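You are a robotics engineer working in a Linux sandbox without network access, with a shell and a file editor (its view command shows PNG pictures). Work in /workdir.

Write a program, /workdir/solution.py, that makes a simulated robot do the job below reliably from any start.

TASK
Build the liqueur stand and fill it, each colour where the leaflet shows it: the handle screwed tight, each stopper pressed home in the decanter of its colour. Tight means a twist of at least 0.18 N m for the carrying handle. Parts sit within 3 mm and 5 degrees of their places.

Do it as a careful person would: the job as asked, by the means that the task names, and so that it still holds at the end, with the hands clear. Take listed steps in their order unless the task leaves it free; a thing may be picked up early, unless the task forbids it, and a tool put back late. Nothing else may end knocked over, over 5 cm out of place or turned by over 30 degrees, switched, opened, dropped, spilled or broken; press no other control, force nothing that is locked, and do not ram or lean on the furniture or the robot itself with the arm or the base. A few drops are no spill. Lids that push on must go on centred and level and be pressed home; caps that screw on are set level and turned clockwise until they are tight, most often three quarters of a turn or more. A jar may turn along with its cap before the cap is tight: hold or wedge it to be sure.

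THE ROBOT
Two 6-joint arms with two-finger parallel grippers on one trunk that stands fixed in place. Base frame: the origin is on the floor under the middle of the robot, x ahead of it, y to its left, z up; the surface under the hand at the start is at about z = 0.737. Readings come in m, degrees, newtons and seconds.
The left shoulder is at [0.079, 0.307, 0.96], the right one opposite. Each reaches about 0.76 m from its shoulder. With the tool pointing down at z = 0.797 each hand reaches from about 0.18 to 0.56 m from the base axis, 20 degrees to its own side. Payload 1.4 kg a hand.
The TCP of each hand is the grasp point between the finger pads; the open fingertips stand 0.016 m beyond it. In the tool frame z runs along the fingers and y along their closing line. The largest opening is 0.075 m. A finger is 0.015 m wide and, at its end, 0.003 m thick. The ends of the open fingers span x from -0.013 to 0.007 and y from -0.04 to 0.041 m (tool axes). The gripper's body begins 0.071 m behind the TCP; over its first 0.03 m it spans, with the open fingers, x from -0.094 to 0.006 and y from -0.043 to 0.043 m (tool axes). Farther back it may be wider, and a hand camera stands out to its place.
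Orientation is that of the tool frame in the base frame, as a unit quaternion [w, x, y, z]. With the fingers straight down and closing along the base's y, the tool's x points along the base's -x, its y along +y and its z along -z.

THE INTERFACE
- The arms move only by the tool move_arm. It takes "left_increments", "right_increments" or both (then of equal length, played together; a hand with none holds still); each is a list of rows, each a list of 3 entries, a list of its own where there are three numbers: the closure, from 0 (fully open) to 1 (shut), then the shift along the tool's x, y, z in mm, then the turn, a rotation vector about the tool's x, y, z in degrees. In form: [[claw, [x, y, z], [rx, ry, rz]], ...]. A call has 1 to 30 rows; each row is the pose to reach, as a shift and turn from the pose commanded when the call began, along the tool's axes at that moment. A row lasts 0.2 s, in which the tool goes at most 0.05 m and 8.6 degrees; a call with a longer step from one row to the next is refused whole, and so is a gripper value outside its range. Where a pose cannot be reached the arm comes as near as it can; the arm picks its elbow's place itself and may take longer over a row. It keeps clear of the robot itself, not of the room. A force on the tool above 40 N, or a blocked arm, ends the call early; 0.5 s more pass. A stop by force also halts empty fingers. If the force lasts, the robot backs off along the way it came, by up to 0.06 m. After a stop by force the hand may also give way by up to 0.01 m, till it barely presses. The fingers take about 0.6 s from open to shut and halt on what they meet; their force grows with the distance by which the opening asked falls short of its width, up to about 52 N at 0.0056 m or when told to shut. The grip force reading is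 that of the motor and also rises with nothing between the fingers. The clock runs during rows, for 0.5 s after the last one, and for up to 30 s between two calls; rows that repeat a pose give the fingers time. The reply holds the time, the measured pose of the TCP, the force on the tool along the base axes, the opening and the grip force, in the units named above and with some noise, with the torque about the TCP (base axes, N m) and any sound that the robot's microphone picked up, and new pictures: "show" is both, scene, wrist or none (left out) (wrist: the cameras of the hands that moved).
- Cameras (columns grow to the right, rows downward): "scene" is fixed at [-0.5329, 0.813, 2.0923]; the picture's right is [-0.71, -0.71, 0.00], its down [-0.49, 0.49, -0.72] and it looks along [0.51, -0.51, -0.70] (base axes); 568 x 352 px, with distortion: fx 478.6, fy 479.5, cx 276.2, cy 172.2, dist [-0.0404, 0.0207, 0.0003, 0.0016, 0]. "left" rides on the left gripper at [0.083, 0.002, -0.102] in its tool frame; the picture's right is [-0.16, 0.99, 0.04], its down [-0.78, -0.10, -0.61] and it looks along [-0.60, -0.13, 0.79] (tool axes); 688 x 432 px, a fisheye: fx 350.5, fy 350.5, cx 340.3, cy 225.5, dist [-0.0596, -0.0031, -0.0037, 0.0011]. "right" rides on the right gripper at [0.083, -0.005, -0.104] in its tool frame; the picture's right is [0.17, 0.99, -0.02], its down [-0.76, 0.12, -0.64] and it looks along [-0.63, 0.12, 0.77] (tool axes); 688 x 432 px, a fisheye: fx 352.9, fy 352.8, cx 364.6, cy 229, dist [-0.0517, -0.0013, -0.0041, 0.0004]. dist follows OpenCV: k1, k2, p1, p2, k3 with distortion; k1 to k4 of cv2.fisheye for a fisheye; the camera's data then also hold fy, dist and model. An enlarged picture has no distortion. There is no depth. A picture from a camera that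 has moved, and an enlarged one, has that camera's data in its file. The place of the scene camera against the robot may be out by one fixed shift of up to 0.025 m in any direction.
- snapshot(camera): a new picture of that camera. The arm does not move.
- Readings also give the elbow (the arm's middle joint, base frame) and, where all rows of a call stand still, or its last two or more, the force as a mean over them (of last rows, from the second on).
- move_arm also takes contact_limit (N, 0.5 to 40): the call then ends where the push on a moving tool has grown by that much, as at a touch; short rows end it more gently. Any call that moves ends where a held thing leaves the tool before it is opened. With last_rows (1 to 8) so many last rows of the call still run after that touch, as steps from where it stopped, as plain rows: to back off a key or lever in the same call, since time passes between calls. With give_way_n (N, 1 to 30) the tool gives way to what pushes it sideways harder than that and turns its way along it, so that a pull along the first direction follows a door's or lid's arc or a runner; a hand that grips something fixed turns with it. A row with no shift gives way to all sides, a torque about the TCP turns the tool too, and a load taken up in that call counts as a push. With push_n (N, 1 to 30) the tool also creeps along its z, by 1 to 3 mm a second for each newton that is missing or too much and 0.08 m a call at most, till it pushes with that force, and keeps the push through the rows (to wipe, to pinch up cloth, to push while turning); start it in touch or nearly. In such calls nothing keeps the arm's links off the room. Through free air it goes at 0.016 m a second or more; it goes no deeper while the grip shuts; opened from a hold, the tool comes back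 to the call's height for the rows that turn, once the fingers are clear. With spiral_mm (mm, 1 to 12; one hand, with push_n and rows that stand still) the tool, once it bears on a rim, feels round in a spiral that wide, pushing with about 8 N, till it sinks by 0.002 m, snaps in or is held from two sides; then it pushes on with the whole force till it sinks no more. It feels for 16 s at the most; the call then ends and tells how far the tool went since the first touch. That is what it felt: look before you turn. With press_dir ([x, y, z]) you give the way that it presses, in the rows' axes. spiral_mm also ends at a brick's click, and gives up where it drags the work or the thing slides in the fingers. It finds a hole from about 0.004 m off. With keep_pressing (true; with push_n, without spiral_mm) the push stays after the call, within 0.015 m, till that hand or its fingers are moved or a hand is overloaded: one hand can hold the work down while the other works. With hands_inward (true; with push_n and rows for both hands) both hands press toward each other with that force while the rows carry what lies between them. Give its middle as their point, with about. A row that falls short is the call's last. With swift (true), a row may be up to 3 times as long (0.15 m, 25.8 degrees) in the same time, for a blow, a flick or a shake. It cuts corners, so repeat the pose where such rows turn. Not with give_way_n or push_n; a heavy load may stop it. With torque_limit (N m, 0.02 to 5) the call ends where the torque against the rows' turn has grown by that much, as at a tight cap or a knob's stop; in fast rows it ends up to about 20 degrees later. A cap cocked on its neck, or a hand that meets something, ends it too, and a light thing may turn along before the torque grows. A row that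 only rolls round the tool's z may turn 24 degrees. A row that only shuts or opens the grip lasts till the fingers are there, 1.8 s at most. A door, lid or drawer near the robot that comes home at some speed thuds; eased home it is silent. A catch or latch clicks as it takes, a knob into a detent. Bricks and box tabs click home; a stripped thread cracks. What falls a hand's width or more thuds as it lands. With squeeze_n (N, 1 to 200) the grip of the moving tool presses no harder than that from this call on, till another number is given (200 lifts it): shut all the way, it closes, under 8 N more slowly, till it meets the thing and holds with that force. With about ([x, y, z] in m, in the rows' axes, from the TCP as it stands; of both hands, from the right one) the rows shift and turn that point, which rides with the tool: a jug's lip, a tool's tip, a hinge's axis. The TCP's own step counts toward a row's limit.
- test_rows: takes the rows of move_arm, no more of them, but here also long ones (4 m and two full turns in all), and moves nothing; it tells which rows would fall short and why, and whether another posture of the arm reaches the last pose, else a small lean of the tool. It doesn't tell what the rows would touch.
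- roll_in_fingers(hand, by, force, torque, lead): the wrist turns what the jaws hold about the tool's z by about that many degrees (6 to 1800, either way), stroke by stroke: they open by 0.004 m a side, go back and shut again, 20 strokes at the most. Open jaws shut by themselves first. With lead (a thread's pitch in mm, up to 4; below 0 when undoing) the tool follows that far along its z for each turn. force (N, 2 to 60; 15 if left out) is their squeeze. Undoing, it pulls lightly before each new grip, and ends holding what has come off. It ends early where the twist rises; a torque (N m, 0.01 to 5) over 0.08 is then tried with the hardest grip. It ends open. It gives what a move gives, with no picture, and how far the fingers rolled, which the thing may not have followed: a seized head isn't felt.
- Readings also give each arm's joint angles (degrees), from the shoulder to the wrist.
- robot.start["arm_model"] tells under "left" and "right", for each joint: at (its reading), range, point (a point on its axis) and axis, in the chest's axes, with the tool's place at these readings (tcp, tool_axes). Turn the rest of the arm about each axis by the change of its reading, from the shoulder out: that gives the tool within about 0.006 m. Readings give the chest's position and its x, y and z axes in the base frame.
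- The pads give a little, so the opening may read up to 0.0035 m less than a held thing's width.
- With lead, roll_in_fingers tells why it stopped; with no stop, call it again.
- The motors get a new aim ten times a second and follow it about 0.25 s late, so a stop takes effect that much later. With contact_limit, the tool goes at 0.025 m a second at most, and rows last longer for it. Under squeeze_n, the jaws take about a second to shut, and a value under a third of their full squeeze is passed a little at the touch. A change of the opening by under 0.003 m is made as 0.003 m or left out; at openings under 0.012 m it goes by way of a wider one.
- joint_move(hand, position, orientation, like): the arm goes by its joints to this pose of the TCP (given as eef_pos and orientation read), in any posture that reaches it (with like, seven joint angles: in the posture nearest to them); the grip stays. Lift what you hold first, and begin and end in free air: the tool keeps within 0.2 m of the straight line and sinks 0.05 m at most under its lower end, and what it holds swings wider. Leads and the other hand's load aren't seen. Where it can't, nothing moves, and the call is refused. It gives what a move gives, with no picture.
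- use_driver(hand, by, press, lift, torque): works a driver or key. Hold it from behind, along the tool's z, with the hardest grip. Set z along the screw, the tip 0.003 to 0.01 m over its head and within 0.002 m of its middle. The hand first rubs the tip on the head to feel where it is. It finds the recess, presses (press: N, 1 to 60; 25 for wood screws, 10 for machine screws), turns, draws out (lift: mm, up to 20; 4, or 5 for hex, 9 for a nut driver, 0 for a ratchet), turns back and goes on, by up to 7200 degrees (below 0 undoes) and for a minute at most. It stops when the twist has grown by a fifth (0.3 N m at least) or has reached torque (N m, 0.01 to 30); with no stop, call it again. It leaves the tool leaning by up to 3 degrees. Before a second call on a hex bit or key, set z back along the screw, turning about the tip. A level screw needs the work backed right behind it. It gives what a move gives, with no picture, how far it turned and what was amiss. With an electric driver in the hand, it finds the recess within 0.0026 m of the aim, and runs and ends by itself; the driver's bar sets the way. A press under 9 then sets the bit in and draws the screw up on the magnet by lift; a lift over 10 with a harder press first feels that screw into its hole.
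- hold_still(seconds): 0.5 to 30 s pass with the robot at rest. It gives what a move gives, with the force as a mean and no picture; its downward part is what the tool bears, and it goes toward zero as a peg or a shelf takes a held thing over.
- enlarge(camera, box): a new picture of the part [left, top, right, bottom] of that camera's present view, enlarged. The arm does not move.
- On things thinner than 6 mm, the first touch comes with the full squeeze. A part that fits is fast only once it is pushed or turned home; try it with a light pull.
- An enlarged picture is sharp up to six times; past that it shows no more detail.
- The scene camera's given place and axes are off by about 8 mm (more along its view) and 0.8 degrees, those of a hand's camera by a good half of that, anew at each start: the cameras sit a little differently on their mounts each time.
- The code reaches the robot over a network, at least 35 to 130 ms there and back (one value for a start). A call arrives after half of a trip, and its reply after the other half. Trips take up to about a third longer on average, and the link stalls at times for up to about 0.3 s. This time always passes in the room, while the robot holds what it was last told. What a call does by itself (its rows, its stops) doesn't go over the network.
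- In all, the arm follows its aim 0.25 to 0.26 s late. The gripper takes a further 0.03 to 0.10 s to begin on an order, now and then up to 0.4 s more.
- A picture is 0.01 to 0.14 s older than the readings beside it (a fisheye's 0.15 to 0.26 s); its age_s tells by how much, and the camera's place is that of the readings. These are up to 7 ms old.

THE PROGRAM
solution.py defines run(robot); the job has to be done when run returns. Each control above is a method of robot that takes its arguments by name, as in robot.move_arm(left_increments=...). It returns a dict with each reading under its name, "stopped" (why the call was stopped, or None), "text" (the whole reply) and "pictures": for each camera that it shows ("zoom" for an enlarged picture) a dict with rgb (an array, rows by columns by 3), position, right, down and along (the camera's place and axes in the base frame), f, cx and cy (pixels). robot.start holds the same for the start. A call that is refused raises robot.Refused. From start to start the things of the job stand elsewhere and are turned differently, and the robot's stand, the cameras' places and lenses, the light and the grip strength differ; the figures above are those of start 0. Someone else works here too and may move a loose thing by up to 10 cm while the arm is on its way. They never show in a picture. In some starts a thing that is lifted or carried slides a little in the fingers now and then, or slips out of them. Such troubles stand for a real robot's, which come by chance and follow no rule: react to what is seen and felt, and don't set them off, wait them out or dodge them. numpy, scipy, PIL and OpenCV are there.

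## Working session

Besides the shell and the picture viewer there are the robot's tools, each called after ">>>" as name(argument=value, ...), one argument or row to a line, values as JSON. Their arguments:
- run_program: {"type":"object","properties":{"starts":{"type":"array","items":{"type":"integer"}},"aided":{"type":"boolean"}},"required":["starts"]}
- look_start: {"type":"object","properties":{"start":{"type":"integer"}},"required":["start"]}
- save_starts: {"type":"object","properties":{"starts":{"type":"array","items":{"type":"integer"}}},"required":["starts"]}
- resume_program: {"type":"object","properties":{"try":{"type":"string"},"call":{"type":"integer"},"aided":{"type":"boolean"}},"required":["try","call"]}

Start 0 reads:
clock: 0.0
left_eef_pos: [0.2952, 0.4059, 0.9583]
left_orientation: [-0.001, -0.002, 1.0, 0.004]
left_wrist_force: [-0.5, 1.3, 0.0]
left_torque: [0.01, 0.02, 0.0]
left_gripper_width: 0.0749
left_gripper_force: 0.2
left_joint angles: [-20.5, 5.9, 0.0, 103.3, 70.7, 90.5, -20.3]
left_elbow: [0.1041, 0.3171, 1.2231]
right_eef_pos: [0.3075, -0.2484, 0.995]
right_orientation: [0.001, 0.0, 1.0, 0.002]
right_wrist_force: [0.9, -1.2, 0.0]
right_torque: [-0.01, 0.0, -0.03]
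right_gripper_width: 0.0749
right_gripper_force: 0.1
right_joint angles: [9.9, 5.1, 0.0, 95.9, 78.9, 89.8, 9.9]
right_elbow: [0.1031, -0.292, 1.2229]
chest position: [-0.0, 0.0, 0.9599]
chest axes: [[1.0, 0.0, 0.0], [0.0, 1.0, 0.0], [0.0, 0.0, 1.0]]
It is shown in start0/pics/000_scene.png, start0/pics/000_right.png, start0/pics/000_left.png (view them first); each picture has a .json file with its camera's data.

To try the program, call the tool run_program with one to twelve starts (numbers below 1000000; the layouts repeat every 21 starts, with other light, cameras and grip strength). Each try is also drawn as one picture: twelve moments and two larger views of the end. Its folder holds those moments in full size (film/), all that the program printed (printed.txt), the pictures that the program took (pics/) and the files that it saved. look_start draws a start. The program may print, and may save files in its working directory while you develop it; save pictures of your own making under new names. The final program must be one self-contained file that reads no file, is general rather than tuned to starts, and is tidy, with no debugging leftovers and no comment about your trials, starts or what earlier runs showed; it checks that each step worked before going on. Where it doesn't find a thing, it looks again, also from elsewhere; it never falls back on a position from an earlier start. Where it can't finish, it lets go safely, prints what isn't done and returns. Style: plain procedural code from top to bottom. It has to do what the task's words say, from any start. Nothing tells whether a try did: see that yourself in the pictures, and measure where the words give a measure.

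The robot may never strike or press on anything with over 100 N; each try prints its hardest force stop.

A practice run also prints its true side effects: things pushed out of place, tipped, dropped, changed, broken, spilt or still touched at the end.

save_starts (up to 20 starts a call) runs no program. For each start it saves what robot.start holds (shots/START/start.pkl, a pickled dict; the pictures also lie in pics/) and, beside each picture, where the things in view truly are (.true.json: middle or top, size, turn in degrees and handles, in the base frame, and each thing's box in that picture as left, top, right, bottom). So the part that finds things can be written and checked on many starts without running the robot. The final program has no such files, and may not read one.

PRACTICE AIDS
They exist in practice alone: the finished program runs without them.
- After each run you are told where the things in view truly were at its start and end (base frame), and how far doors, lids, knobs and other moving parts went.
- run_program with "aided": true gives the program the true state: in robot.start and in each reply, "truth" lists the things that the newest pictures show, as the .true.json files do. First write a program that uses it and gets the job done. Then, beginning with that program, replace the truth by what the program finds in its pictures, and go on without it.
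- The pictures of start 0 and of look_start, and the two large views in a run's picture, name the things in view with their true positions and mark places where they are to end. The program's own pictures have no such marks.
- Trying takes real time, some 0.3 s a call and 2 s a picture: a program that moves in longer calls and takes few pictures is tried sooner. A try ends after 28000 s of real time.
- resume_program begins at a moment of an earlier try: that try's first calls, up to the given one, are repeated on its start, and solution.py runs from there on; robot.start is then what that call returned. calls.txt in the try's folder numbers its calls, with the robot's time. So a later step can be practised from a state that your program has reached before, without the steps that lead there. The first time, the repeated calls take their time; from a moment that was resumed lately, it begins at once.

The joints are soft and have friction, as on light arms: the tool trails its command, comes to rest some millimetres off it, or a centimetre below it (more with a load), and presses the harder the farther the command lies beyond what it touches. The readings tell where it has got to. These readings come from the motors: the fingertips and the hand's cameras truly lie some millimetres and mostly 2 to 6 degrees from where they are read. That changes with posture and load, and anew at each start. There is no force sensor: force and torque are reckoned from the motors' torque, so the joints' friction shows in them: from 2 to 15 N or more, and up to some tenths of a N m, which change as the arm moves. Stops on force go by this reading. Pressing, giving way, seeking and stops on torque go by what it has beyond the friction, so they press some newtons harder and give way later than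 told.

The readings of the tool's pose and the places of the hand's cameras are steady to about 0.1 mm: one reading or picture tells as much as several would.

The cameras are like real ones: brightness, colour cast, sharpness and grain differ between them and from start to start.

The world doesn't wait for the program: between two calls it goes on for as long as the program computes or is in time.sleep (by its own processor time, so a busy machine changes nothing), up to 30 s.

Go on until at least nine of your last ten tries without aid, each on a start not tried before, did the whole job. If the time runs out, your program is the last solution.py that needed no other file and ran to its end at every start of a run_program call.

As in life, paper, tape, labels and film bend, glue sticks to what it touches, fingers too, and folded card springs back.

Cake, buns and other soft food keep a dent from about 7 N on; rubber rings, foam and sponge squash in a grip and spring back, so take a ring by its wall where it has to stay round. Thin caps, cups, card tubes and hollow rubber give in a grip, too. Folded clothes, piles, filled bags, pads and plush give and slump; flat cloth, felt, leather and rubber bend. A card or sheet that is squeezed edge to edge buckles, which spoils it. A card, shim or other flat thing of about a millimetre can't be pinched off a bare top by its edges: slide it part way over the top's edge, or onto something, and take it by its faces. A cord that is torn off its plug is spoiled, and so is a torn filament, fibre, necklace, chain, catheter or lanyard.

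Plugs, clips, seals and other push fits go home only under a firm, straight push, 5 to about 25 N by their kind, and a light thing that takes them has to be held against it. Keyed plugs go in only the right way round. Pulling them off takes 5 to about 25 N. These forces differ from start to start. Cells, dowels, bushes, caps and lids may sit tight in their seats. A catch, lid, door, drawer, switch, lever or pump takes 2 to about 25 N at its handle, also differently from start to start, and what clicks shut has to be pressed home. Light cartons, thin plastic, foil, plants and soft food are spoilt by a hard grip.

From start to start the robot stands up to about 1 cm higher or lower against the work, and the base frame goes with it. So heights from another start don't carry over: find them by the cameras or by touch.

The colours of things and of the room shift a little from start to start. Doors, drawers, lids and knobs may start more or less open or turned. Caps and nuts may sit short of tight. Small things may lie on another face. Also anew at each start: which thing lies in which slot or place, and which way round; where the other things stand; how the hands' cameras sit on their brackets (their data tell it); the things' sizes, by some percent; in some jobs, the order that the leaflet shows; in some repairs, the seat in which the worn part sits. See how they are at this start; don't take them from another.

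```bash
cd /workdir; ls -laR . | head -50; cat start0/pics/*.json; nproc; free -g; python3 -c "import cv2, numpy, scipy; print(cv2.__version__, numpy.__version__, scipy.__version__)"
```

```text
.:
total 16
drwxr-xr-x  4 agent agent 4096 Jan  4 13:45 .
drwxr-xr-x 22 root  root  4096 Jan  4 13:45 ..
drwxr-xr-x  2 agent agent 4096 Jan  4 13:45 pics
drwxr-xr-x  3 agent agent 4096 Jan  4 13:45 start0

./pics:
total 8
drwxr-xr-x 2 agent agent 4096 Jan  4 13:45 .
drwxr-xr-x 4 agent agent 4096 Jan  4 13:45 ..

./start0:
total 12
drwxr-xr-x 3 agent agent 4096 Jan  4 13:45 .
drwxr-xr-x 4 agent agent 4096 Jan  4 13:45 ..
drwxr-xr-x 2 agent agent 4096 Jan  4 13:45 pics

./start0/pics:
total 1136
drwxr-xr-x 2 agent agent   4096 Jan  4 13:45 .
drwxr-xr-x 3 agent agent   4096 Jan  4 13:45 ..
-rw-r--r-- 1 agent agent    276 Jan  1  1970 000_left.json
-rw-r--r-- 1 agent agent 393773 Jan  1  1970 000_left.png
-rw-r--r-- 1 agent agent    277 Jan  1  1970 000_right.json
-rw-r--r-- 1 agent agent 426273 Jan  1  1970 000_right.png
-rw-r--r-- 1 agent agent    277 Jan  1  1970 000_scene.json
-rw-r--r-- 1 agent agent 314439 Jan  1  1970 000_scene.png
{"position": [0.2109, 0.4058, 1.0609], "right": [0.1561, 0.9872, -0.03], "down": [0.7857, -0.1058, 0.6095], "along": [0.5986, -0.1188, -0.7923], "f": 350.5, "cx": 340.3, "cy": 225.5, "fy": 350.5, "dist": [-0.0596, -0.0031, -0.0037, 0.0011], "model": "fisheye", "age_s": 0.164}{"position": [0.2231, -0.2544, 1.0988], "right": [-0.1666, 0.9858, 0.0204], "down": [0.7559, 0.1145, 0.6446], "along": [0.6331, 0.1229, -0.7643], "f": 352.9, "cx": 364.6, "cy": 229.0, "fy": 352.8, "dist": [-0.0517, -0.0013, -0.0041, 0.0004], "model": "fisheye", "age_s": 0.209}{"position": [-0.5329, 0.813, 2.0923], "right": [-0.7088, -0.7054, 0.0], "down": [-0.4911, 0.4935, -0.7178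], "along": [0.5063, -0.5088, -0.6963], "f": 478.6, "cx": 276.2, "cy": 172.2, "fy": 479.5, "dist": [-0.0404, 0.0207, 0.0003, 0.0016, 0], "model": "radial", "age_s": 0.091}2
               total        used        free      shared  buff/cache   available
Mem:               3           0           3           0           0           3
Swap:              0           0           0
4.12.0 2.3.5 1.16.1
```

View /workdir/start0/pics/000_scene.png

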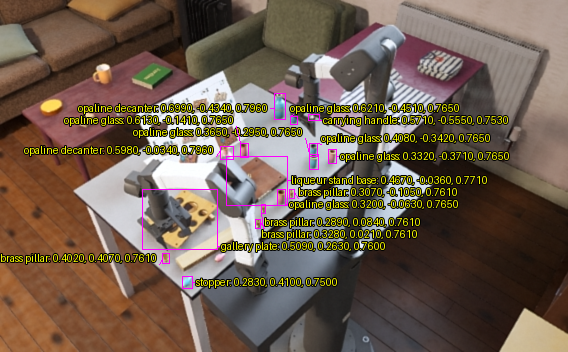

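View /workdir/start0/pics/000_right.png

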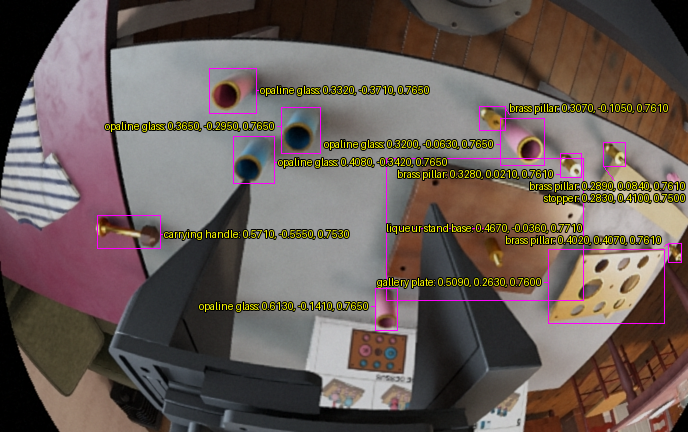

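View /workdir/start0/pics/000_left.png

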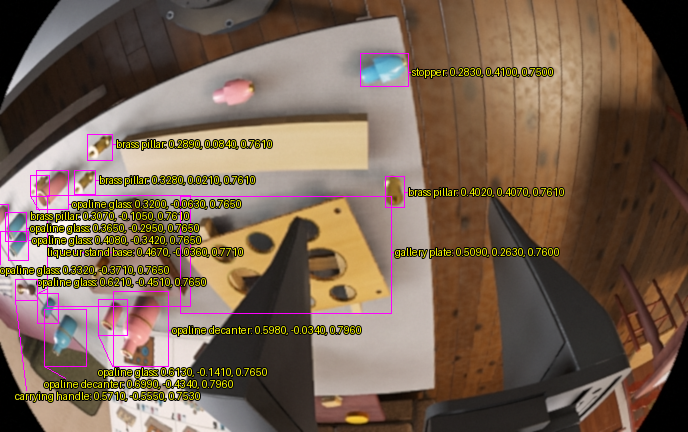

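>>> save_starts(
  starts=[0,1,2,3,4,5,6,7,8,9],
)

```text
shots/0: start.pkl, pics/000_scene.true.json, pics/000_right.true.json, pics/000_left.true.json
shots/1: start.pkl, pics/000_scene.true.json, pics/000_right.true.json, pics/000_left.true.json
shots/2: start.pkl, pics/000_scene.true.json, pics/000_right.true.json, pics/000_left.true.json
shots/3: start.pkl, pics/000_scene.true.json, pics/000_right.true.json, pics/000_left.true.json
shots/4: start.pkl, pics/000_scene.true.json, pics/000_right.true.json, pics/000_left.true.json
shots/5: start.pkl, pics/000_scene.true.json, pics/000_right.true.json, pics/000_left.true.json
shots/6: start.pkl, pics/000_scene.true.json, pics/000_right.true.json, pics/000_left.true.json
shots/7: start.pkl, pics/000_scene.true.json, pics/000_right.true.json, pics/000_left.true.json
shots/8: start.pkl, pics/000_scene.true.json, pics/000_right.true.json, pics/000_left.true.json
shots/9: start.pkl, pics/000_scene.true.json, pics/000_right.true.json, pics/000_left.true.json
```

```bash
cd /workdir; ls -R shots/0; for c in scene right left; do echo $c; cat shots/0/pics/000_$c.true.json; echo; done; python3 -c "
import pickle
s=pickle.load(open('shots/0/start.pkl','rb'))
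for k,v in s.items():
    if k!='pictures': print(k, v)
for k,v in s['pictures'].items(): print(k, {a:(b if a!='rgb' else b.shape) for a,b in v.items()})
"
```

```text
shots/0:
pics
start.pkl

shots/0/pics:
000_left.json
000_left.png
000_left.true.json
000_right.json
000_right.png
000_right.true.json
000_scene.json
000_scene.png
000_scene.true.json
scene
{"time_s": 0.0, "things": [{"name": "liqueur stand base", "centre": [0.467, -0.036, 0.771], "size": [0.243, 0.173, 0.067], "yaw": -89.0, "tilt": 0, "foot_top_z": [0.737, 0.804], "box": [226, 156, 287, 205]}, {"name": "brass pillar", "centre": [0.402, 0.407, 0.761], "size": [0.016, 0.016, 0.048], "yaw": -72.0, "tilt": 0, "foot_top_z": [0.737, 0.785], "box": [162, 253, 169, 263]}, {"name": "brass pillar", "centre": [0.289, 0.084, 0.761], "size": [0.016, 0.016, 0.048], "yaw": 51.0, "tilt": 0, "foot_top_z": [0.737, 0.785], "box": [255, 219, 260, 228]}, {"name": "brass pillar", "centre": [0.328, 0.021, 0.761], "size": [0.016, 0.016, 0.048], "yaw": -171.0, "tilt": 0, "foot_top_z": [0.737, 0.785], "box": [261, 204, 265, 213]}, {"name": "brass pillar", "centre": [0.307, -0.105, 0.761], "size": [0.016, 0.016, 0.048], "yaw": -133.0, "tilt": 0, "foot_top_z": [0.737, 0.785], "box": [289, 189, 294, 198]}, {"name": "gallery plate", "centre": [0.509, 0.263, 0.76], "size": [0.229, 0.161, 0.005], "yaw": 103.0, "tilt": 0, "foot_top_z": [0.758, 0.763], "box": [142, 189, 217, 249]}, {"name": "opaline glass", "centre": [0.408, -0.342, 0.765], "size": [0.03, 0.03, 0.056], "yaw": 113.0, "tilt": 0, "foot_top_z": [0.737, 0.793], "box": [309, 143, 317, 156]}, {"name": "opaline glass", "centre": [0.365, -0.295, 0.765], "size": [0.03, 0.03, 0.056], "yaw": 34.0, "tilt": 0, "foot_top_z": [0.737, 0.793], "box": [309, 154, 318, 169]}, {"name": "opaline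 glass", "centre": [0.621, -0.451, 0.765], "size": [0.03, 0.03, 0.056], "yaw": -155.0, "tilt": 0, "foot_top_z": [0.737, 0.793], "box": [290, 116, 297, 124]}, {"name": "opaline glass", "centre": [0.332, -0.371, 0.765], "size": [0.03, 0.03, 0.056], "yaw": -56.0, "tilt": 0, "foot_top_z": [0.737, 0.793], "box": [328, 149, 336, 163]}, {"name": "opaline glass", "centre": [0.613, -0.141, 0.765], "size": [0.03, 0.03, 0.056], "yaw": 146.0, "tilt": 0, "foot_top_z": [0.737, 0.793], "box": [240, 143, 248, 157]}, {"name": "opaline glass", "centre": [0.32, -0.063, 0.765], "size": [0.03, 0.03, 0.056], "yaw": -49.0, "tilt": 0, "foot_top_z": [0.737, 0.793], "box": [277, 189, 285, 205]}, {"name": "opaline decanter", "centre": [0.699, -0.434, 0.796], "size": [0.052, 0.052, 0.117], "yaw": 141.0, "tilt": 0, "foot_top_z": [0.737, 0.855], "box": [274, 93, 285, 119]}, {"name": "opaline decanter", "centre": [0.598, -0.034, 0.796], "size": [0.052, 0.052, 0.117], "yaw": 175.0, "tilt": 0, "foot_top_z": [0.737, 0.855], "box": [220, 146, 233, 159]}, {"name": "carrying handle", "centre": [0.571, -0.555, 0.753], "size": [0.032, 0.032, 0.118], "yaw": -87.0, "tilt": 90, "foot_top_z": [0.737, 0.769], "box": [308, 114, 319, 120]}, {"name": "stopper", "centre": [0.283, 0.41, 0.75], "size": [0.025, 0.025, 0.038], "yaw": -74.0, "tilt": 90, "foot_top_z": [0.737, 0.762], "box": [182, 276, 192, 288]}]}
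right
{"time_s": 0.0, "things": [{"name": "liqueur stand base", "centre": [0.467, -0.036, 0.771], "size": [0.243, 0.173, 0.067], "yaw": -89.0, "tilt": 0, "foot_top_z": [0.737, 0.804], "box": [386, 158, 583, 300]}, {"name": "brass pillar", "centre": [0.402, 0.407, 0.761], "size": [0.016, 0.016, 0.048], "yaw": -72.0, "tilt": 0, "foot_top_z": [0.737, 0.785], "box": [668, 243, 681, 262]}, {"name": "brass pillar", "centre": [0.289, 0.084, 0.761], "size": [0.016, 0.016, 0.048], "yaw": 51.0, "tilt": 0, "foot_top_z": [0.737, 0.785], "box": [603, 142, 625, 166]}, {"name": "brass pillar", "centre": [0.328, 0.021, 0.761], "size": [0.016, 0.016, 0.048], "yaw": -171.0, "tilt": 0, "foot_top_z": [0.737, 0.785], "box": [560, 153, 581, 177]}, {"name": "brass pillar", "centre": [0.307, -0.105, 0.761], "size": [0.016, 0.016, 0.048], "yaw": -133.0, "tilt": 0, "foot_top_z": [0.737, 0.785], "box": [479, 106, 505, 130]}, {"name": "gallery plate", "centre": [0.509, 0.263, 0.76], "size": [0.229, 0.161, 0.005], "yaw": 103.0, "tilt": 0, "foot_top_z": [0.758, 0.763], "box": [548, 249, 664, 323]}, {"name": "opaline glass", "centre": [0.408, -0.342, 0.765], "size": [0.03, 0.03, 0.056], "yaw": 113.0, "tilt": 0, "foot_top_z": [0.737, 0.793], "box": [233, 136, 274, 183]}, {"name": "opaline glass", "centre": [0.365, -0.295, 0.765], "size": [0.03, 0.03, 0.056], "yaw": 34.0, "tilt": 0, "foot_top_z": [0.737, 0.793], "box": [281, 107, 320, 153]}, {"name": "opaline glass", "centre": [0.621, -0.451, 0.765], "size": [0.03, 0.03, 0.056], "yaw": -155.0, "tilt": 0, "foot_top_z": [0.737, 0.793]}, {"name": "opaline glass", "centre": [0.332, -0.371, 0.765], "size": [0.03, 0.03, 0.056], "yaw": -56.0, "tilt": 0, "foot_top_z": [0.737, 0.793], "box": [209, 68, 256, 113]}, {"name": "opaline glass", "centre": [0.613, -0.141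, 0.765], "size": [0.03, 0.03, 0.056], "yaw": 146.0, "tilt": 0, "foot_top_z": [0.737, 0.793], "box": [375, 288, 397, 330]}, {"name": "opaline glass", "centre": [0.32, -0.063, 0.765], "size": [0.03, 0.03, 0.056], "yaw": -49.0, "tilt": 0, "foot_top_z": [0.737, 0.793], "box": [500, 118, 544, 165]}, {"name": "opaline decanter", "centre": [0.699, -0.434, 0.796], "size": [0.052, 0.052, 0.117], "yaw": 141.0, "tilt": 0, "foot_top_z": [0.737, 0.855]}, {"name": "opaline decanter", "centre": [0.598, -0.034, 0.796], "size": [0.052, 0.052, 0.117], "yaw": 175.0, "tilt": 0, "foot_top_z": [0.737, 0.855]}, {"name": "carrying handle", "centre": [0.571, -0.555, 0.753], "size": [0.032, 0.032, 0.118], "yaw": -87.0, "tilt": 90, "foot_top_z": [0.737, 0.769], "box": [97, 215, 160, 248]}, {"name": "stopper", "centre": [0.283, 0.41, 0.75], "size": [0.025, 0.025, 0.038], "yaw": -74.0, "tilt": 90, "foot_top_z": [0.737, 0.762], "box": [694, 193, 706, 208]}]}
left
{"time_s": 0.0, "things": [{"name": "liqueur stand base", "centre": [0.467, -0.036, 0.771], "size": [0.243, 0.173, 0.067], "yaw": -89.0, "tilt": 0, "foot_top_z": [0.737, 0.804], "box": [47, 195, 190, 306]}, {"name": "brass pillar", "centre": [0.402, 0.407, 0.761], "size": [0.016, 0.016, 0.048], "yaw": -72.0, "tilt": 0, "foot_top_z": [0.737, 0.785], "box": [385, 176, 404, 207]}, {"name": "brass pillar", "centre": [0.289, 0.084, 0.761], "size": [0.016, 0.016, 0.048], "yaw": 51.0, "tilt": 0, "foot_top_z": [0.737, 0.785], "box": [87, 134, 112, 160]}, {"name": "brass pillar", "centre": [0.328, 0.021, 0.761], "size": [0.016, 0.016, 0.048], "yaw": -171.0, "tilt": 0, "foot_top_z": [0.737, 0.785], "box": [74, 170, 95, 194]}, {"name": "brass pillar", "centre": [0.307, -0.105, 0.761], "size": [0.016, 0.016, 0.048], "yaw": -133.0, "tilt": 0, "foot_top_z":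 [0.737, 0.785], "box": [30, 175, 49, 196]}, {"name": "gallery plate", "centre": [0.509, 0.263, 0.76], "size": [0.229, 0.161, 0.005], "yaw": 103.0, "tilt": 0, "foot_top_z": [0.758, 0.763], "box": [180, 196, 391, 313]}, {"name": "opaline glass", "centre": [0.408, -0.342, 0.765], "size": [0.03, 0.03, 0.056], "yaw": 113.0, "tilt": 0, "foot_top_z": [0.737, 0.793], "box": [8, 231, 28, 260]}, {"name": "opaline glass", "centre": [0.365, -0.295, 0.765], "size": [0.03, 0.03, 0.056], "yaw": 34.0, "tilt": 0, "foot_top_z": [0.737, 0.793], "box": [5, 212, 26, 241]}, {"name": "opaline glass", "centre": [0.621, -0.451, 0.765], "size": [0.03, 0.03, 0.056], "yaw": -155.0, "tilt": 0, "foot_top_z": [0.737, 0.793], "box": [37, 293, 58, 323]}, {"name": "opaline glass", "centre": [0.332, -0.371, 0.765], "size": [0.03, 0.03, 0.056], "yaw": -56.0, "tilt": 0, "foot_top_z": [0.737, 0.793], "box": [-11, 204, 8, 231]}, {"name": "opaline glass", "centre": [0.613, -0.141, 0.765], "size": [0.03, 0.03, 0.056], "yaw": 146.0, "tilt": 0, "foot_top_z": [0.737, 0.793], "box": [98, 299, 127, 335]}, {"name": "opaline glass", "centre": [0.32, -0.063, 0.765], "size": [0.03, 0.03, 0.056], "yaw": -49.0, "tilt": 0, "foot_top_z": [0.737, 0.793], "box": [36, 170, 68, 209]}, {"name": "opaline decanter", "centre": [0.699, -0.434, 0.796], "size": [0.052, 0.052, 0.117], "yaw": 141.0, "tilt": 0, "foot_top_z": [0.737, 0.855], "box": [44, 309, 86, 366]}, {"name": "opaline decanter", "centre": [0.598, -0.034, 0.796], "size": [0.052, 0.052, 0.117], "yaw": 175.0, "tilt": 0, "foot_top_z": [0.737, 0.855], "box": [113, 291, 168, 366]}, {"name": "carrying handle", "centre": [0.571, -0.555, 0.753], "size": [0.032, 0.032, 0.118], "yaw": -87.0, "tilt": 90, "foot_top_z": [0.737, 0.769], "box": [15, 279, 37, 300]}, {"name": "stopper",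 "centre": [0.283, 0.41, 0.75], "size": [0.025, 0.025, 0.038], "yaw": -74.0, "tilt": 90, "foot_top_z": [0.737, 0.762], "box": [360, 53, 408, 86]}]}
stopped None
text clock: 0.0
left_eef_pos: [0.2952, 0.4059, 0.9583]
left_orientation: [-0.001, -0.002, 1.0, 0.004]
left_wrist_force: [-0.5, 1.3, 0.0]
left_torque: [0.01, 0.02, 0.0]
left_gripper_width: 0.0749
left_gripper_force: 0.2
left_joint angles: [-20.5, 5.9, 0.0, 103.3, 70.7, 90.5, -20.3]
left_elbow: [0.1041, 0.3171, 1.2231]
right_eef_pos: [0.3075, -0.2484, 0.995]
right_orientation: [0.001, 0.0, 1.0, 0.002]
right_wrist_force: [0.9, -1.2, 0.0]
right_torque: [-0.01, 0.0, -0.03]
right_gripper_width: 0.0749
right_gripper_force: 0.1
right_joint angles: [9.9, 5.1, 0.0, 95.9, 78.9, 89.8, 9.9]
right_elbow: [0.1031, -0.292, 1.2229]
chest position: [-0.0, 0.0, 0.9599]
chest axes: [[1.0, 0.0, 0.0], [0.0, 1.0, 0.0], [0.0, 0.0, 1.0]]
clock 0.0
left_eef_pos [0.2952, 0.4059, 0.9583]
left_orientation [-0.001, -0.002, 1.0, 0.004]
left_wrist_force [-0.5, 1.3, 0.0]
left_torque [0.01, 0.02, 0.0]
left_gripper_width 0.0749
left_gripper_force 0.2
left_joint angles [-20.5, 5.9, 0.0, 103.3, 70.7, 90.5, -20.3]
left_elbow [0.1041, 0.3171, 1.2231]
right_eef_pos [0.3075, -0.2484, 0.995]
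right_orientation [0.001, 0.0, 1.0, 0.002]
right_wrist_force [0.9, -1.2, 0.0]
right_torque [-0.01, 0.0, -0.03]
right_gripper_width 0.0749
right_gripper_force 0.1
right_joint angles [9.9, 5.1, 0.0, 95.9, 78.9, 89.8, 9.9]
right_elbow [0.1031, -0.292, 1.2229]
chest position [-0.0, 0.0, 0.9599]
chest axes [[1.0, 0.0, 0.0], [0.0, 1.0, 0.0], [0.0, 0.0, 1.0]]
arm_model {'left': {'at': [-20.51, 5.91, 0.0, 103.29, 70.73, 90.52, -20.33], 'range': [[-148.0, 173.0], [-88.0, 118.0], [0.0, 0.0], [2.0, 175.0], [-88.0, 88.0], [2.0, 178.0], [-118.0, 118.0]], 'point': [[0.06, 0.3, -0.0409], [0.0787, 0.307, 0.0], [0.0787, 0.307, 0.0], [0.1042, 0.3165, 0.2626], [0.3394, 0.4045, 0.2386], [0.3765, 0.4184, 0.1647], [0.3394, 0.4049, 0.1293]], 'axis': [[0.0, 0.0, -1.0], [-0.3504, 0.9366, 0.0], [0.0, 0.0, 0.0], [-0.3504, 0.9366, 0.0], [-0.3504, 0.9366, 0.0], [0.9366, 0.3504, 0.0011], [0.0022, -0.009, 1.0]], 'slides': [False, False, False, False, False, False, False], 'tcp': [0.2951, 0.4059, -0.0016], 'tool_axes': [[-1.0, -0.0032, 0.0021], [-0.0031, 1.0, 0.009], [-0.0022, 0.009, -1.0]]}, 'right': {'at': [9.95, 5.06, 0.0, 95.91, 78.85, 89.82, 9.93], 'range': [[-148.0, 173.0], [-88.0, 118.0], [0.0, 0.0], [2.0, 175.0], [-88.0, 88.0], [2.0, 178.0], [-118.0, 118.0]], 'point': [[0.06, -0.3, -0.0409], [0.0797, -0.2965, 0.0], [0.0797, -0.2965, 0.0], [0.1026, -0.2925, 0.263], [0.3508, -0.249, 0.2753], [0.3899, -0.2421, 0.2014], [0.3511, -0.2488, 0.166]], 'axis': [[0.0, 0.0, 1.0], [-0.1728, 0.985, 0.0], [0.0, 0.0, 0.0], [-0.1728, 0.985, 0.0], [-0.1728, 0.985, 0.0], [-0.985, -0.1728, -0.0031], [0.0025, 0.0036, -1.0]], 'slides': [False, False, False, False, False, False, False], 'tcp': [0.3074, -0.2484, 0.0348], 'tool_axes': [[-1.0, -0.0003, -0.0025], [-0.0003, 1.0, 0.0036], [0.0025, 0.0036, -1.0]]}}
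scene {'position': array([-0.5329,  0.813 ,  2.0923]), 'right': array([-0.7088, -0.7054,  0.    ]), 'down': array([-0.4911,  0.4935, -0.7178]), 'along': array([ 0.5063, -0.5088, -0.6963]), 'f': 478.6, 'cx': 276.2, 'cy': 172.2, 'fy': 479.5, 'dist': array([-0.0404,  0.0207,  0.0003,  0.0016,  0.    ]), 'model': 'radial', 'age_s': 0.091, 'rgb': (352, 568, 3)}
right {'position': array([ 0.2231, -0.2544,  1.0988]), 'right': array([-0.1666,  0.9858,  0.0204]), 'down': array([0.7559, 0.1145, 0.6446]), 'along': array([ 0.6331,  0.1229, -0.7643]), 'f': 352.9, 'cx': 364.6, 'cy': 229.0, 'fy': 352.8, 'dist': array([-0.0517, -0.0013, -0.0041,  0.0004]), 'model': 'fisheye', 'age_s': 0.209, 'rgb': (432, 688, 3)}
left {'position': array([0.2109, 0.4058, 1.0609]), 'right': array([ 0.1561,  0.9872, -0.03  ]), 'down': array([ 0.7857, -0.1058,  0.6095]), 'along': array([ 0.5986, -0.1188, -0.7923]), 'f': 350.5, 'cx': 340.3, 'cy': 225.5, 'fy': 350.5, 'dist': array([-0.0596, -0.0031, -0.0037,  0.0011]), 'model': 'fisheye', 'age_s': 0.164, 'rgb': (432, 688, 3)}
```

>>> save_starts(
  starts=[10,11,12,13,14,15,16,17,18,19,20],
)

```text
shots/10: start.pkl, pics/000_scene.true.json, pics/000_right.true.json, pics/000_left.true.json
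shots/11: start.pkl, pics/000_scene.true.json, pics/000_right.true.json, pics/000_left.true.json
shots/12: start.pkl, pics/000_scene.true.json, pics/000_right.true.json, pics/000_left.true.json
shots/13: start.pkl, pics/000_scene.true.json, pics/000_right.true.json, pics/000_left.true.json
shots/14: start.pkl, pics/000_scene.true.json, pics/000_right.true.json, pics/000_left.true.json
shots/15: start.pkl, pics/000_scene.true.json, pics/000_right.true.json, pics/000_left.true.json
shots/16: start.pkl, pics/000_scene.true.json, pics/000_right.true.json, pics/000_left.true.json
shots/17: start.pkl, pics/000_scene.true.json, pics/000_right.true.json, pics/000_left.true.json
shots/18: start.pkl, pics/000_scene.true.json, pics/000_right.true.json, pics/000_left.true.json
shots/19: start.pkl, pics/000_scene.true.json, pics/000_right.true.json, pics/000_left.true.json
shots/20: start.pkl, pics/000_scene.true.json, pics/000_right.true.json, pics/000_left.true.json
```

```bash
cd /workdir; mkdir -p dev v; cat > dev/mont.py <<'E'
import sys, cv2, numpy as np
def mont(files, out, cols=2, scale=1.0):
    ims=[cv2.imread(f) if isinstance(f,str) else f for f in files]
    ims=[cv2.resize(i,None,fx=scale,fy=scale,interpolation=cv2.INTER_CUBIC if scale>1 else cv2.INTER_AREA) for i in ims]
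    h=max(i.shape[0] for i in ims); w=max(i.shape[1] for i in ims)
    rows=(len(ims)+cols-1)//cols
    M=np.zeros((rows*h,cols*w,3),np.uint8)
    for k,i in enumerate(ims):
        M[(k//cols)*h:(k//cols)*h+i.shape[0],(k%cols)*w:(k%cols)*w+i.shape[1]]=i
        if isinstance(files[k],str): cv2.putText(M,'/'.join(files[k].split('/')[-3:]),((k%cols)*w+3,(k//cols)*h+12),0,0.4,(0,255,0),1)
    cv2.imwrite(out,M)
if __name__=='__main__':
    mont(sys.argv[4:],sys.argv[1],int(sys.argv[2]),float(sys.argv[3]))
E
python3 dev/mont.py v/a.png 1 3 shots/0/pics/000_scene.png; python3 dev/mont.py v/b.png 3 1 shots/{1,2,3,4}/pics/000_{scene,right,left}.png
cat > dev/layout.py <<'E'
import json, numpy as np, cv2
from mont import mont
ims=[]
for s in range(21):
    T={}
    for c in ['scene','left','right']:
        for t in json.load(open(f'shots/{s}/pics/000_{c}.true.json'))['things']:
            T[(t['name'],tuple(t['centre']))]=t
    im=np.full((300,520,3),255,np.uint8)
    P=lambda x,y:(int(260-y*350),int(300-x*350))
    from collections import Counter
    print(s,dict(Counter(k[0] for k in T)))
    for (n,c),t in T.items():
        if n in('liqueur stand base','gallery plate','carrying handle','stopper','opaline decanter') or t['tilt']!=0: print('   ',n,c,t['size'],t['yaw'],t['tilt'],t['foot_top_z'])
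        if n in('liqueur stand base','gallery plate'):
            a=np.radians(t['yaw']);u=np.array([np.cos(a),np.sin(a)]);v=np.array([-u[1],u[0]])
            pts=[P(*(np.array(c[:2])+i*u*t['size'][0]/2+j*v*t['size'][1]/2)) for i,j in[(1,1),(1,-1),(-1,-1),(-1,1)]]
            cv2.polylines(im,[np.array(pts)],True,(0,60,120) if 'base' in n else (0,180,220),2)
        else:
            col={'brass pillar':(0,180,220),'opaline glass':(255,0,0),'opaline decanter':(255,0,255),'stopper':(0,0,255),'carrying handle':(0,150,0)}.get(n,(0,0,0))
            cv2.circle(im,P(*c[:2]),max(2,int(t['size'][0]*175)),col,-1)
    for y in(.3,-.3): cv2.circle(im,P(.06,y),4,(0,0,0),-1); cv2.circle(im,P(.06,y),int(.5*350),(200,200,200),1)
    cv2.putText(im,str(s),(5,20),0,.6,(0,0,0),1); cv2.rectangle(im,(0,0),(519,299),(0,0,0))
    ims.append(im)
mont(ims,'v/layout.png',4)
E
PYTHONPATH=dev python3 dev/layout.py
```

```text
Traceback (most recent call last):
  File "/workdir/dev/layout.py", line 1, in <module>
    import json, numpy as np, cv2
ModuleNotFoundError: No module named 'cv2'
```

View /workdir/v/a.png

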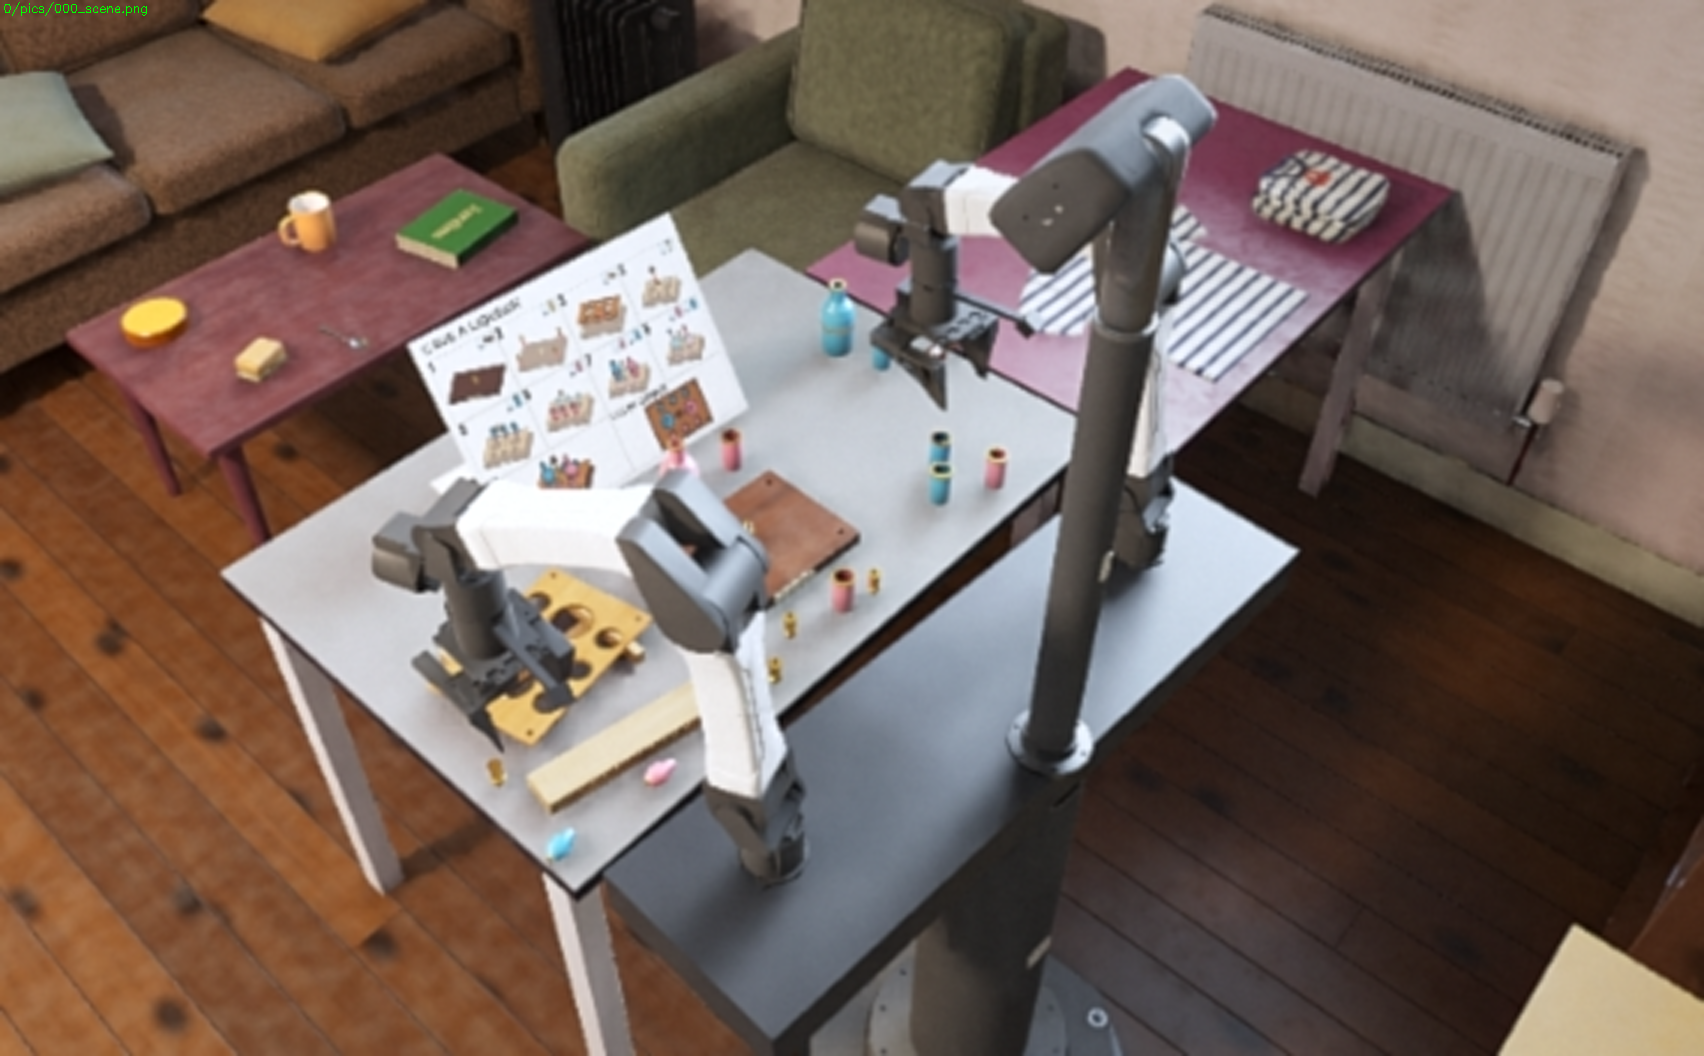

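View /workdir/v/b.png

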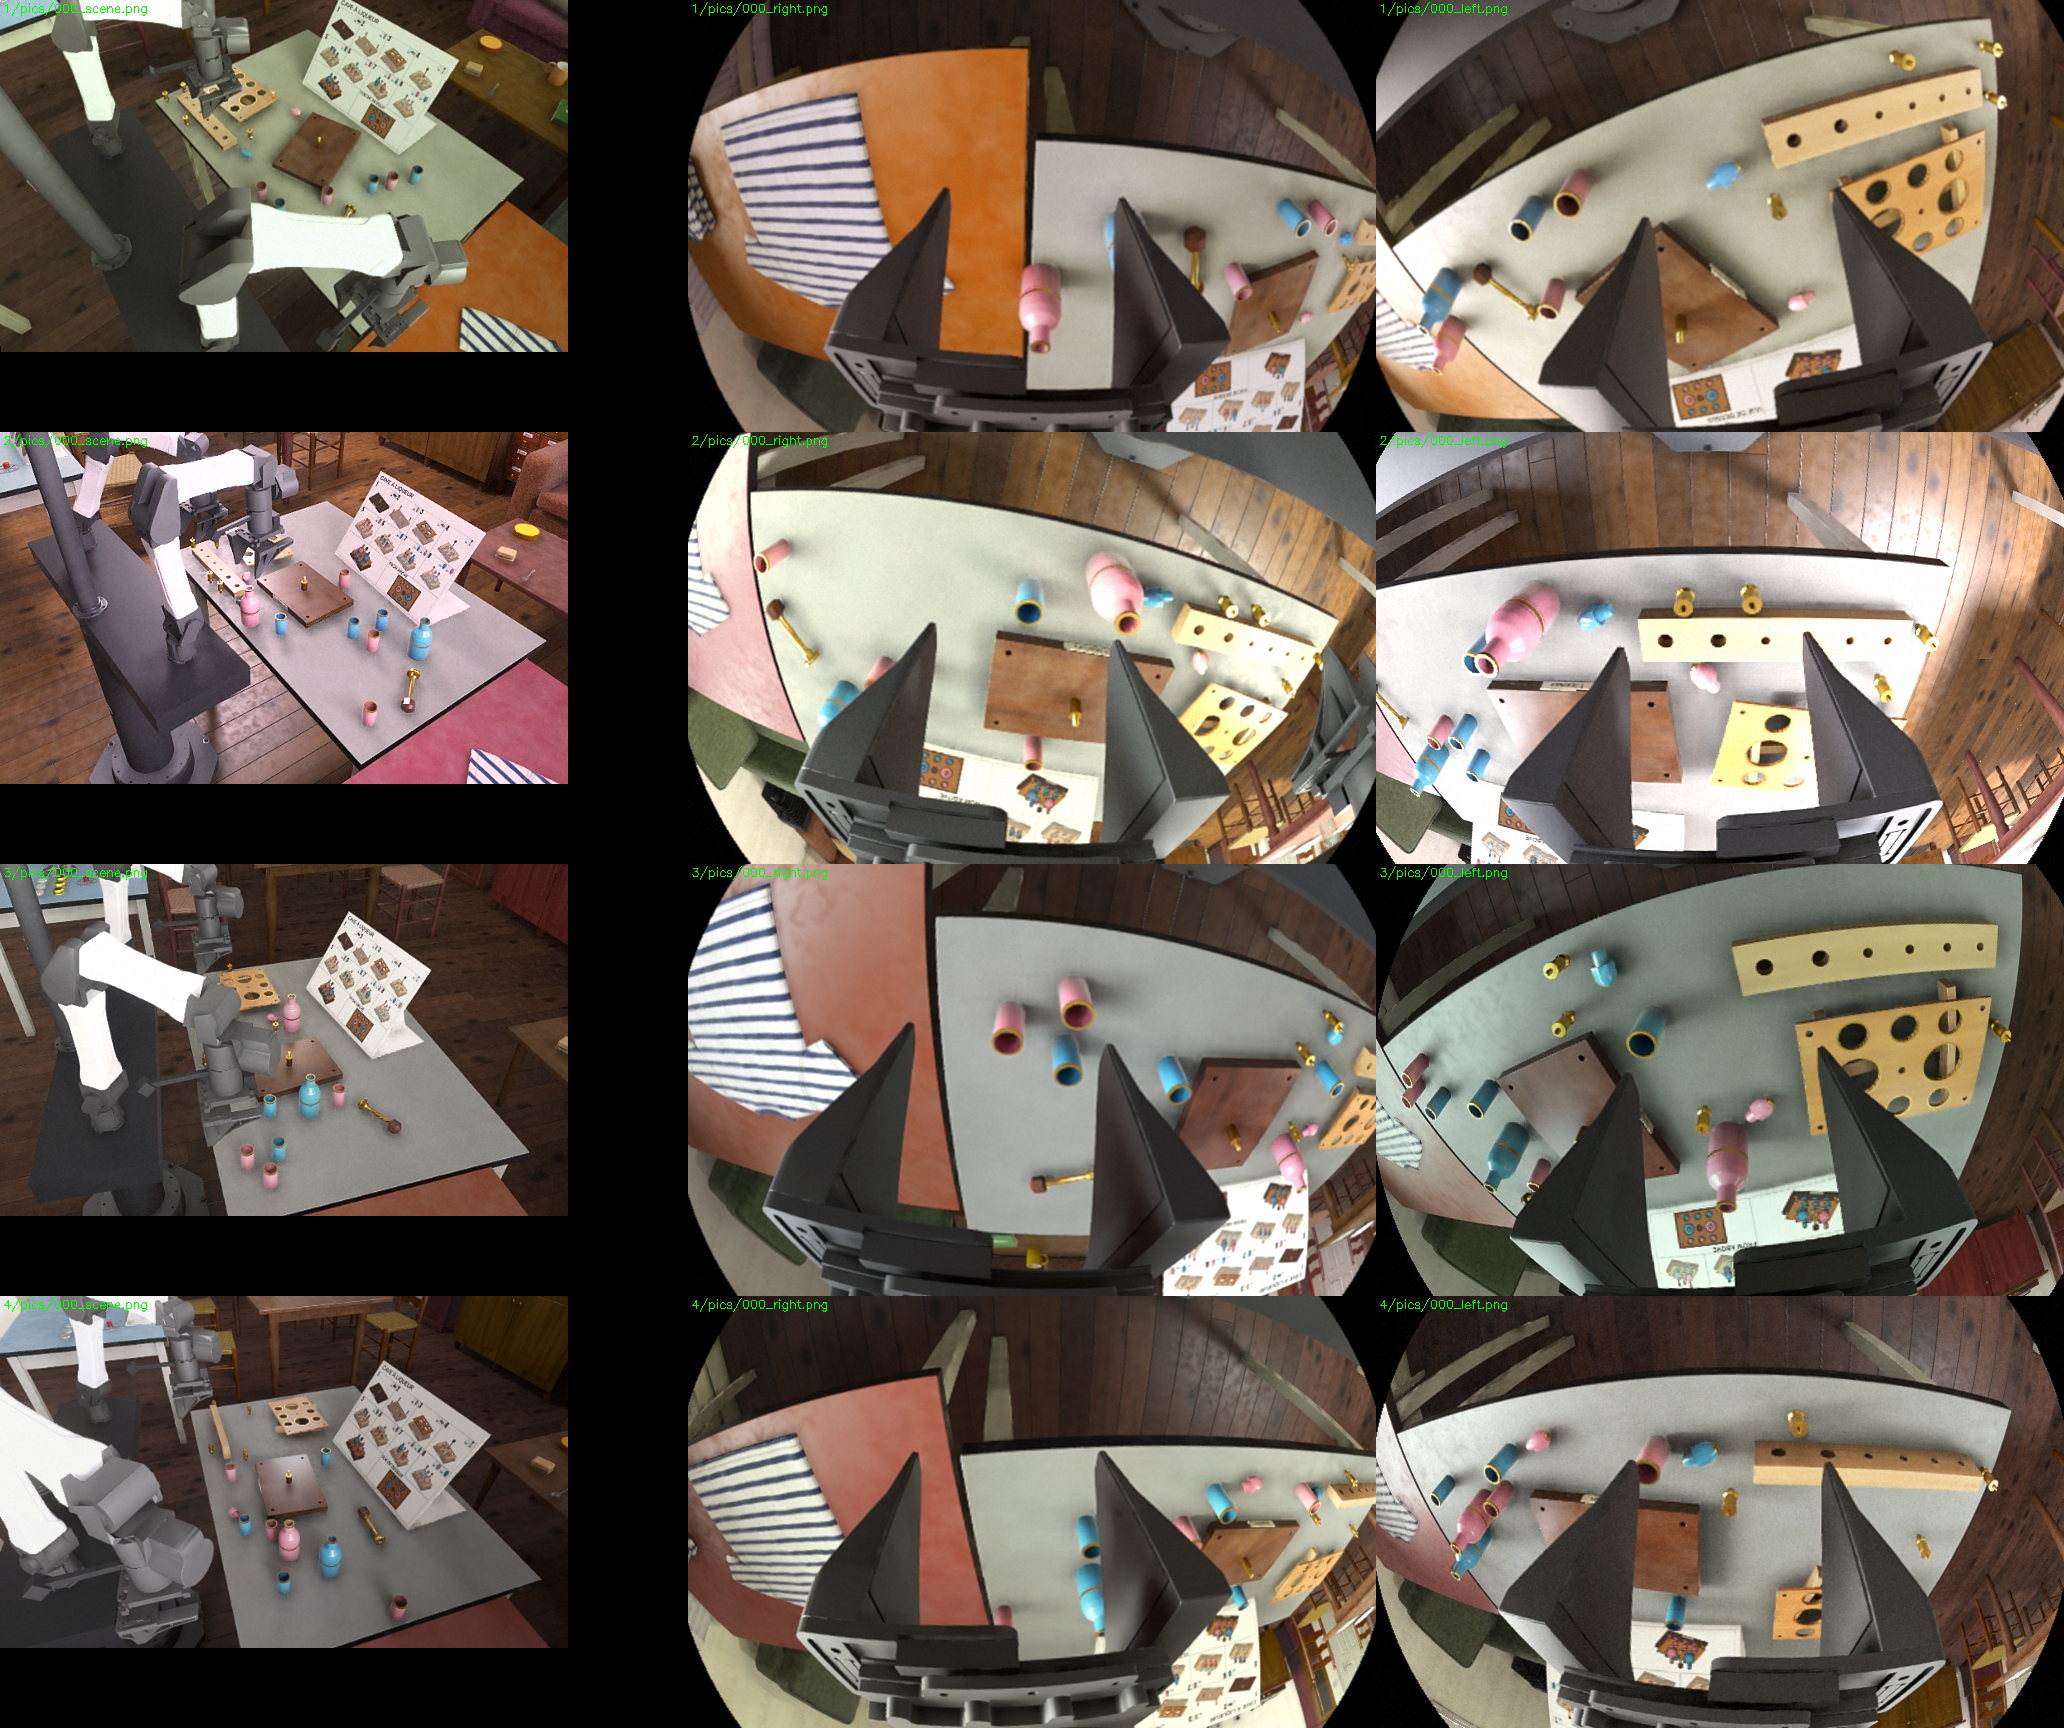

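View /workdir/v/layout.png

```text
The path /workdir/v/layout.png does not exist. Please provide a valid path.
```

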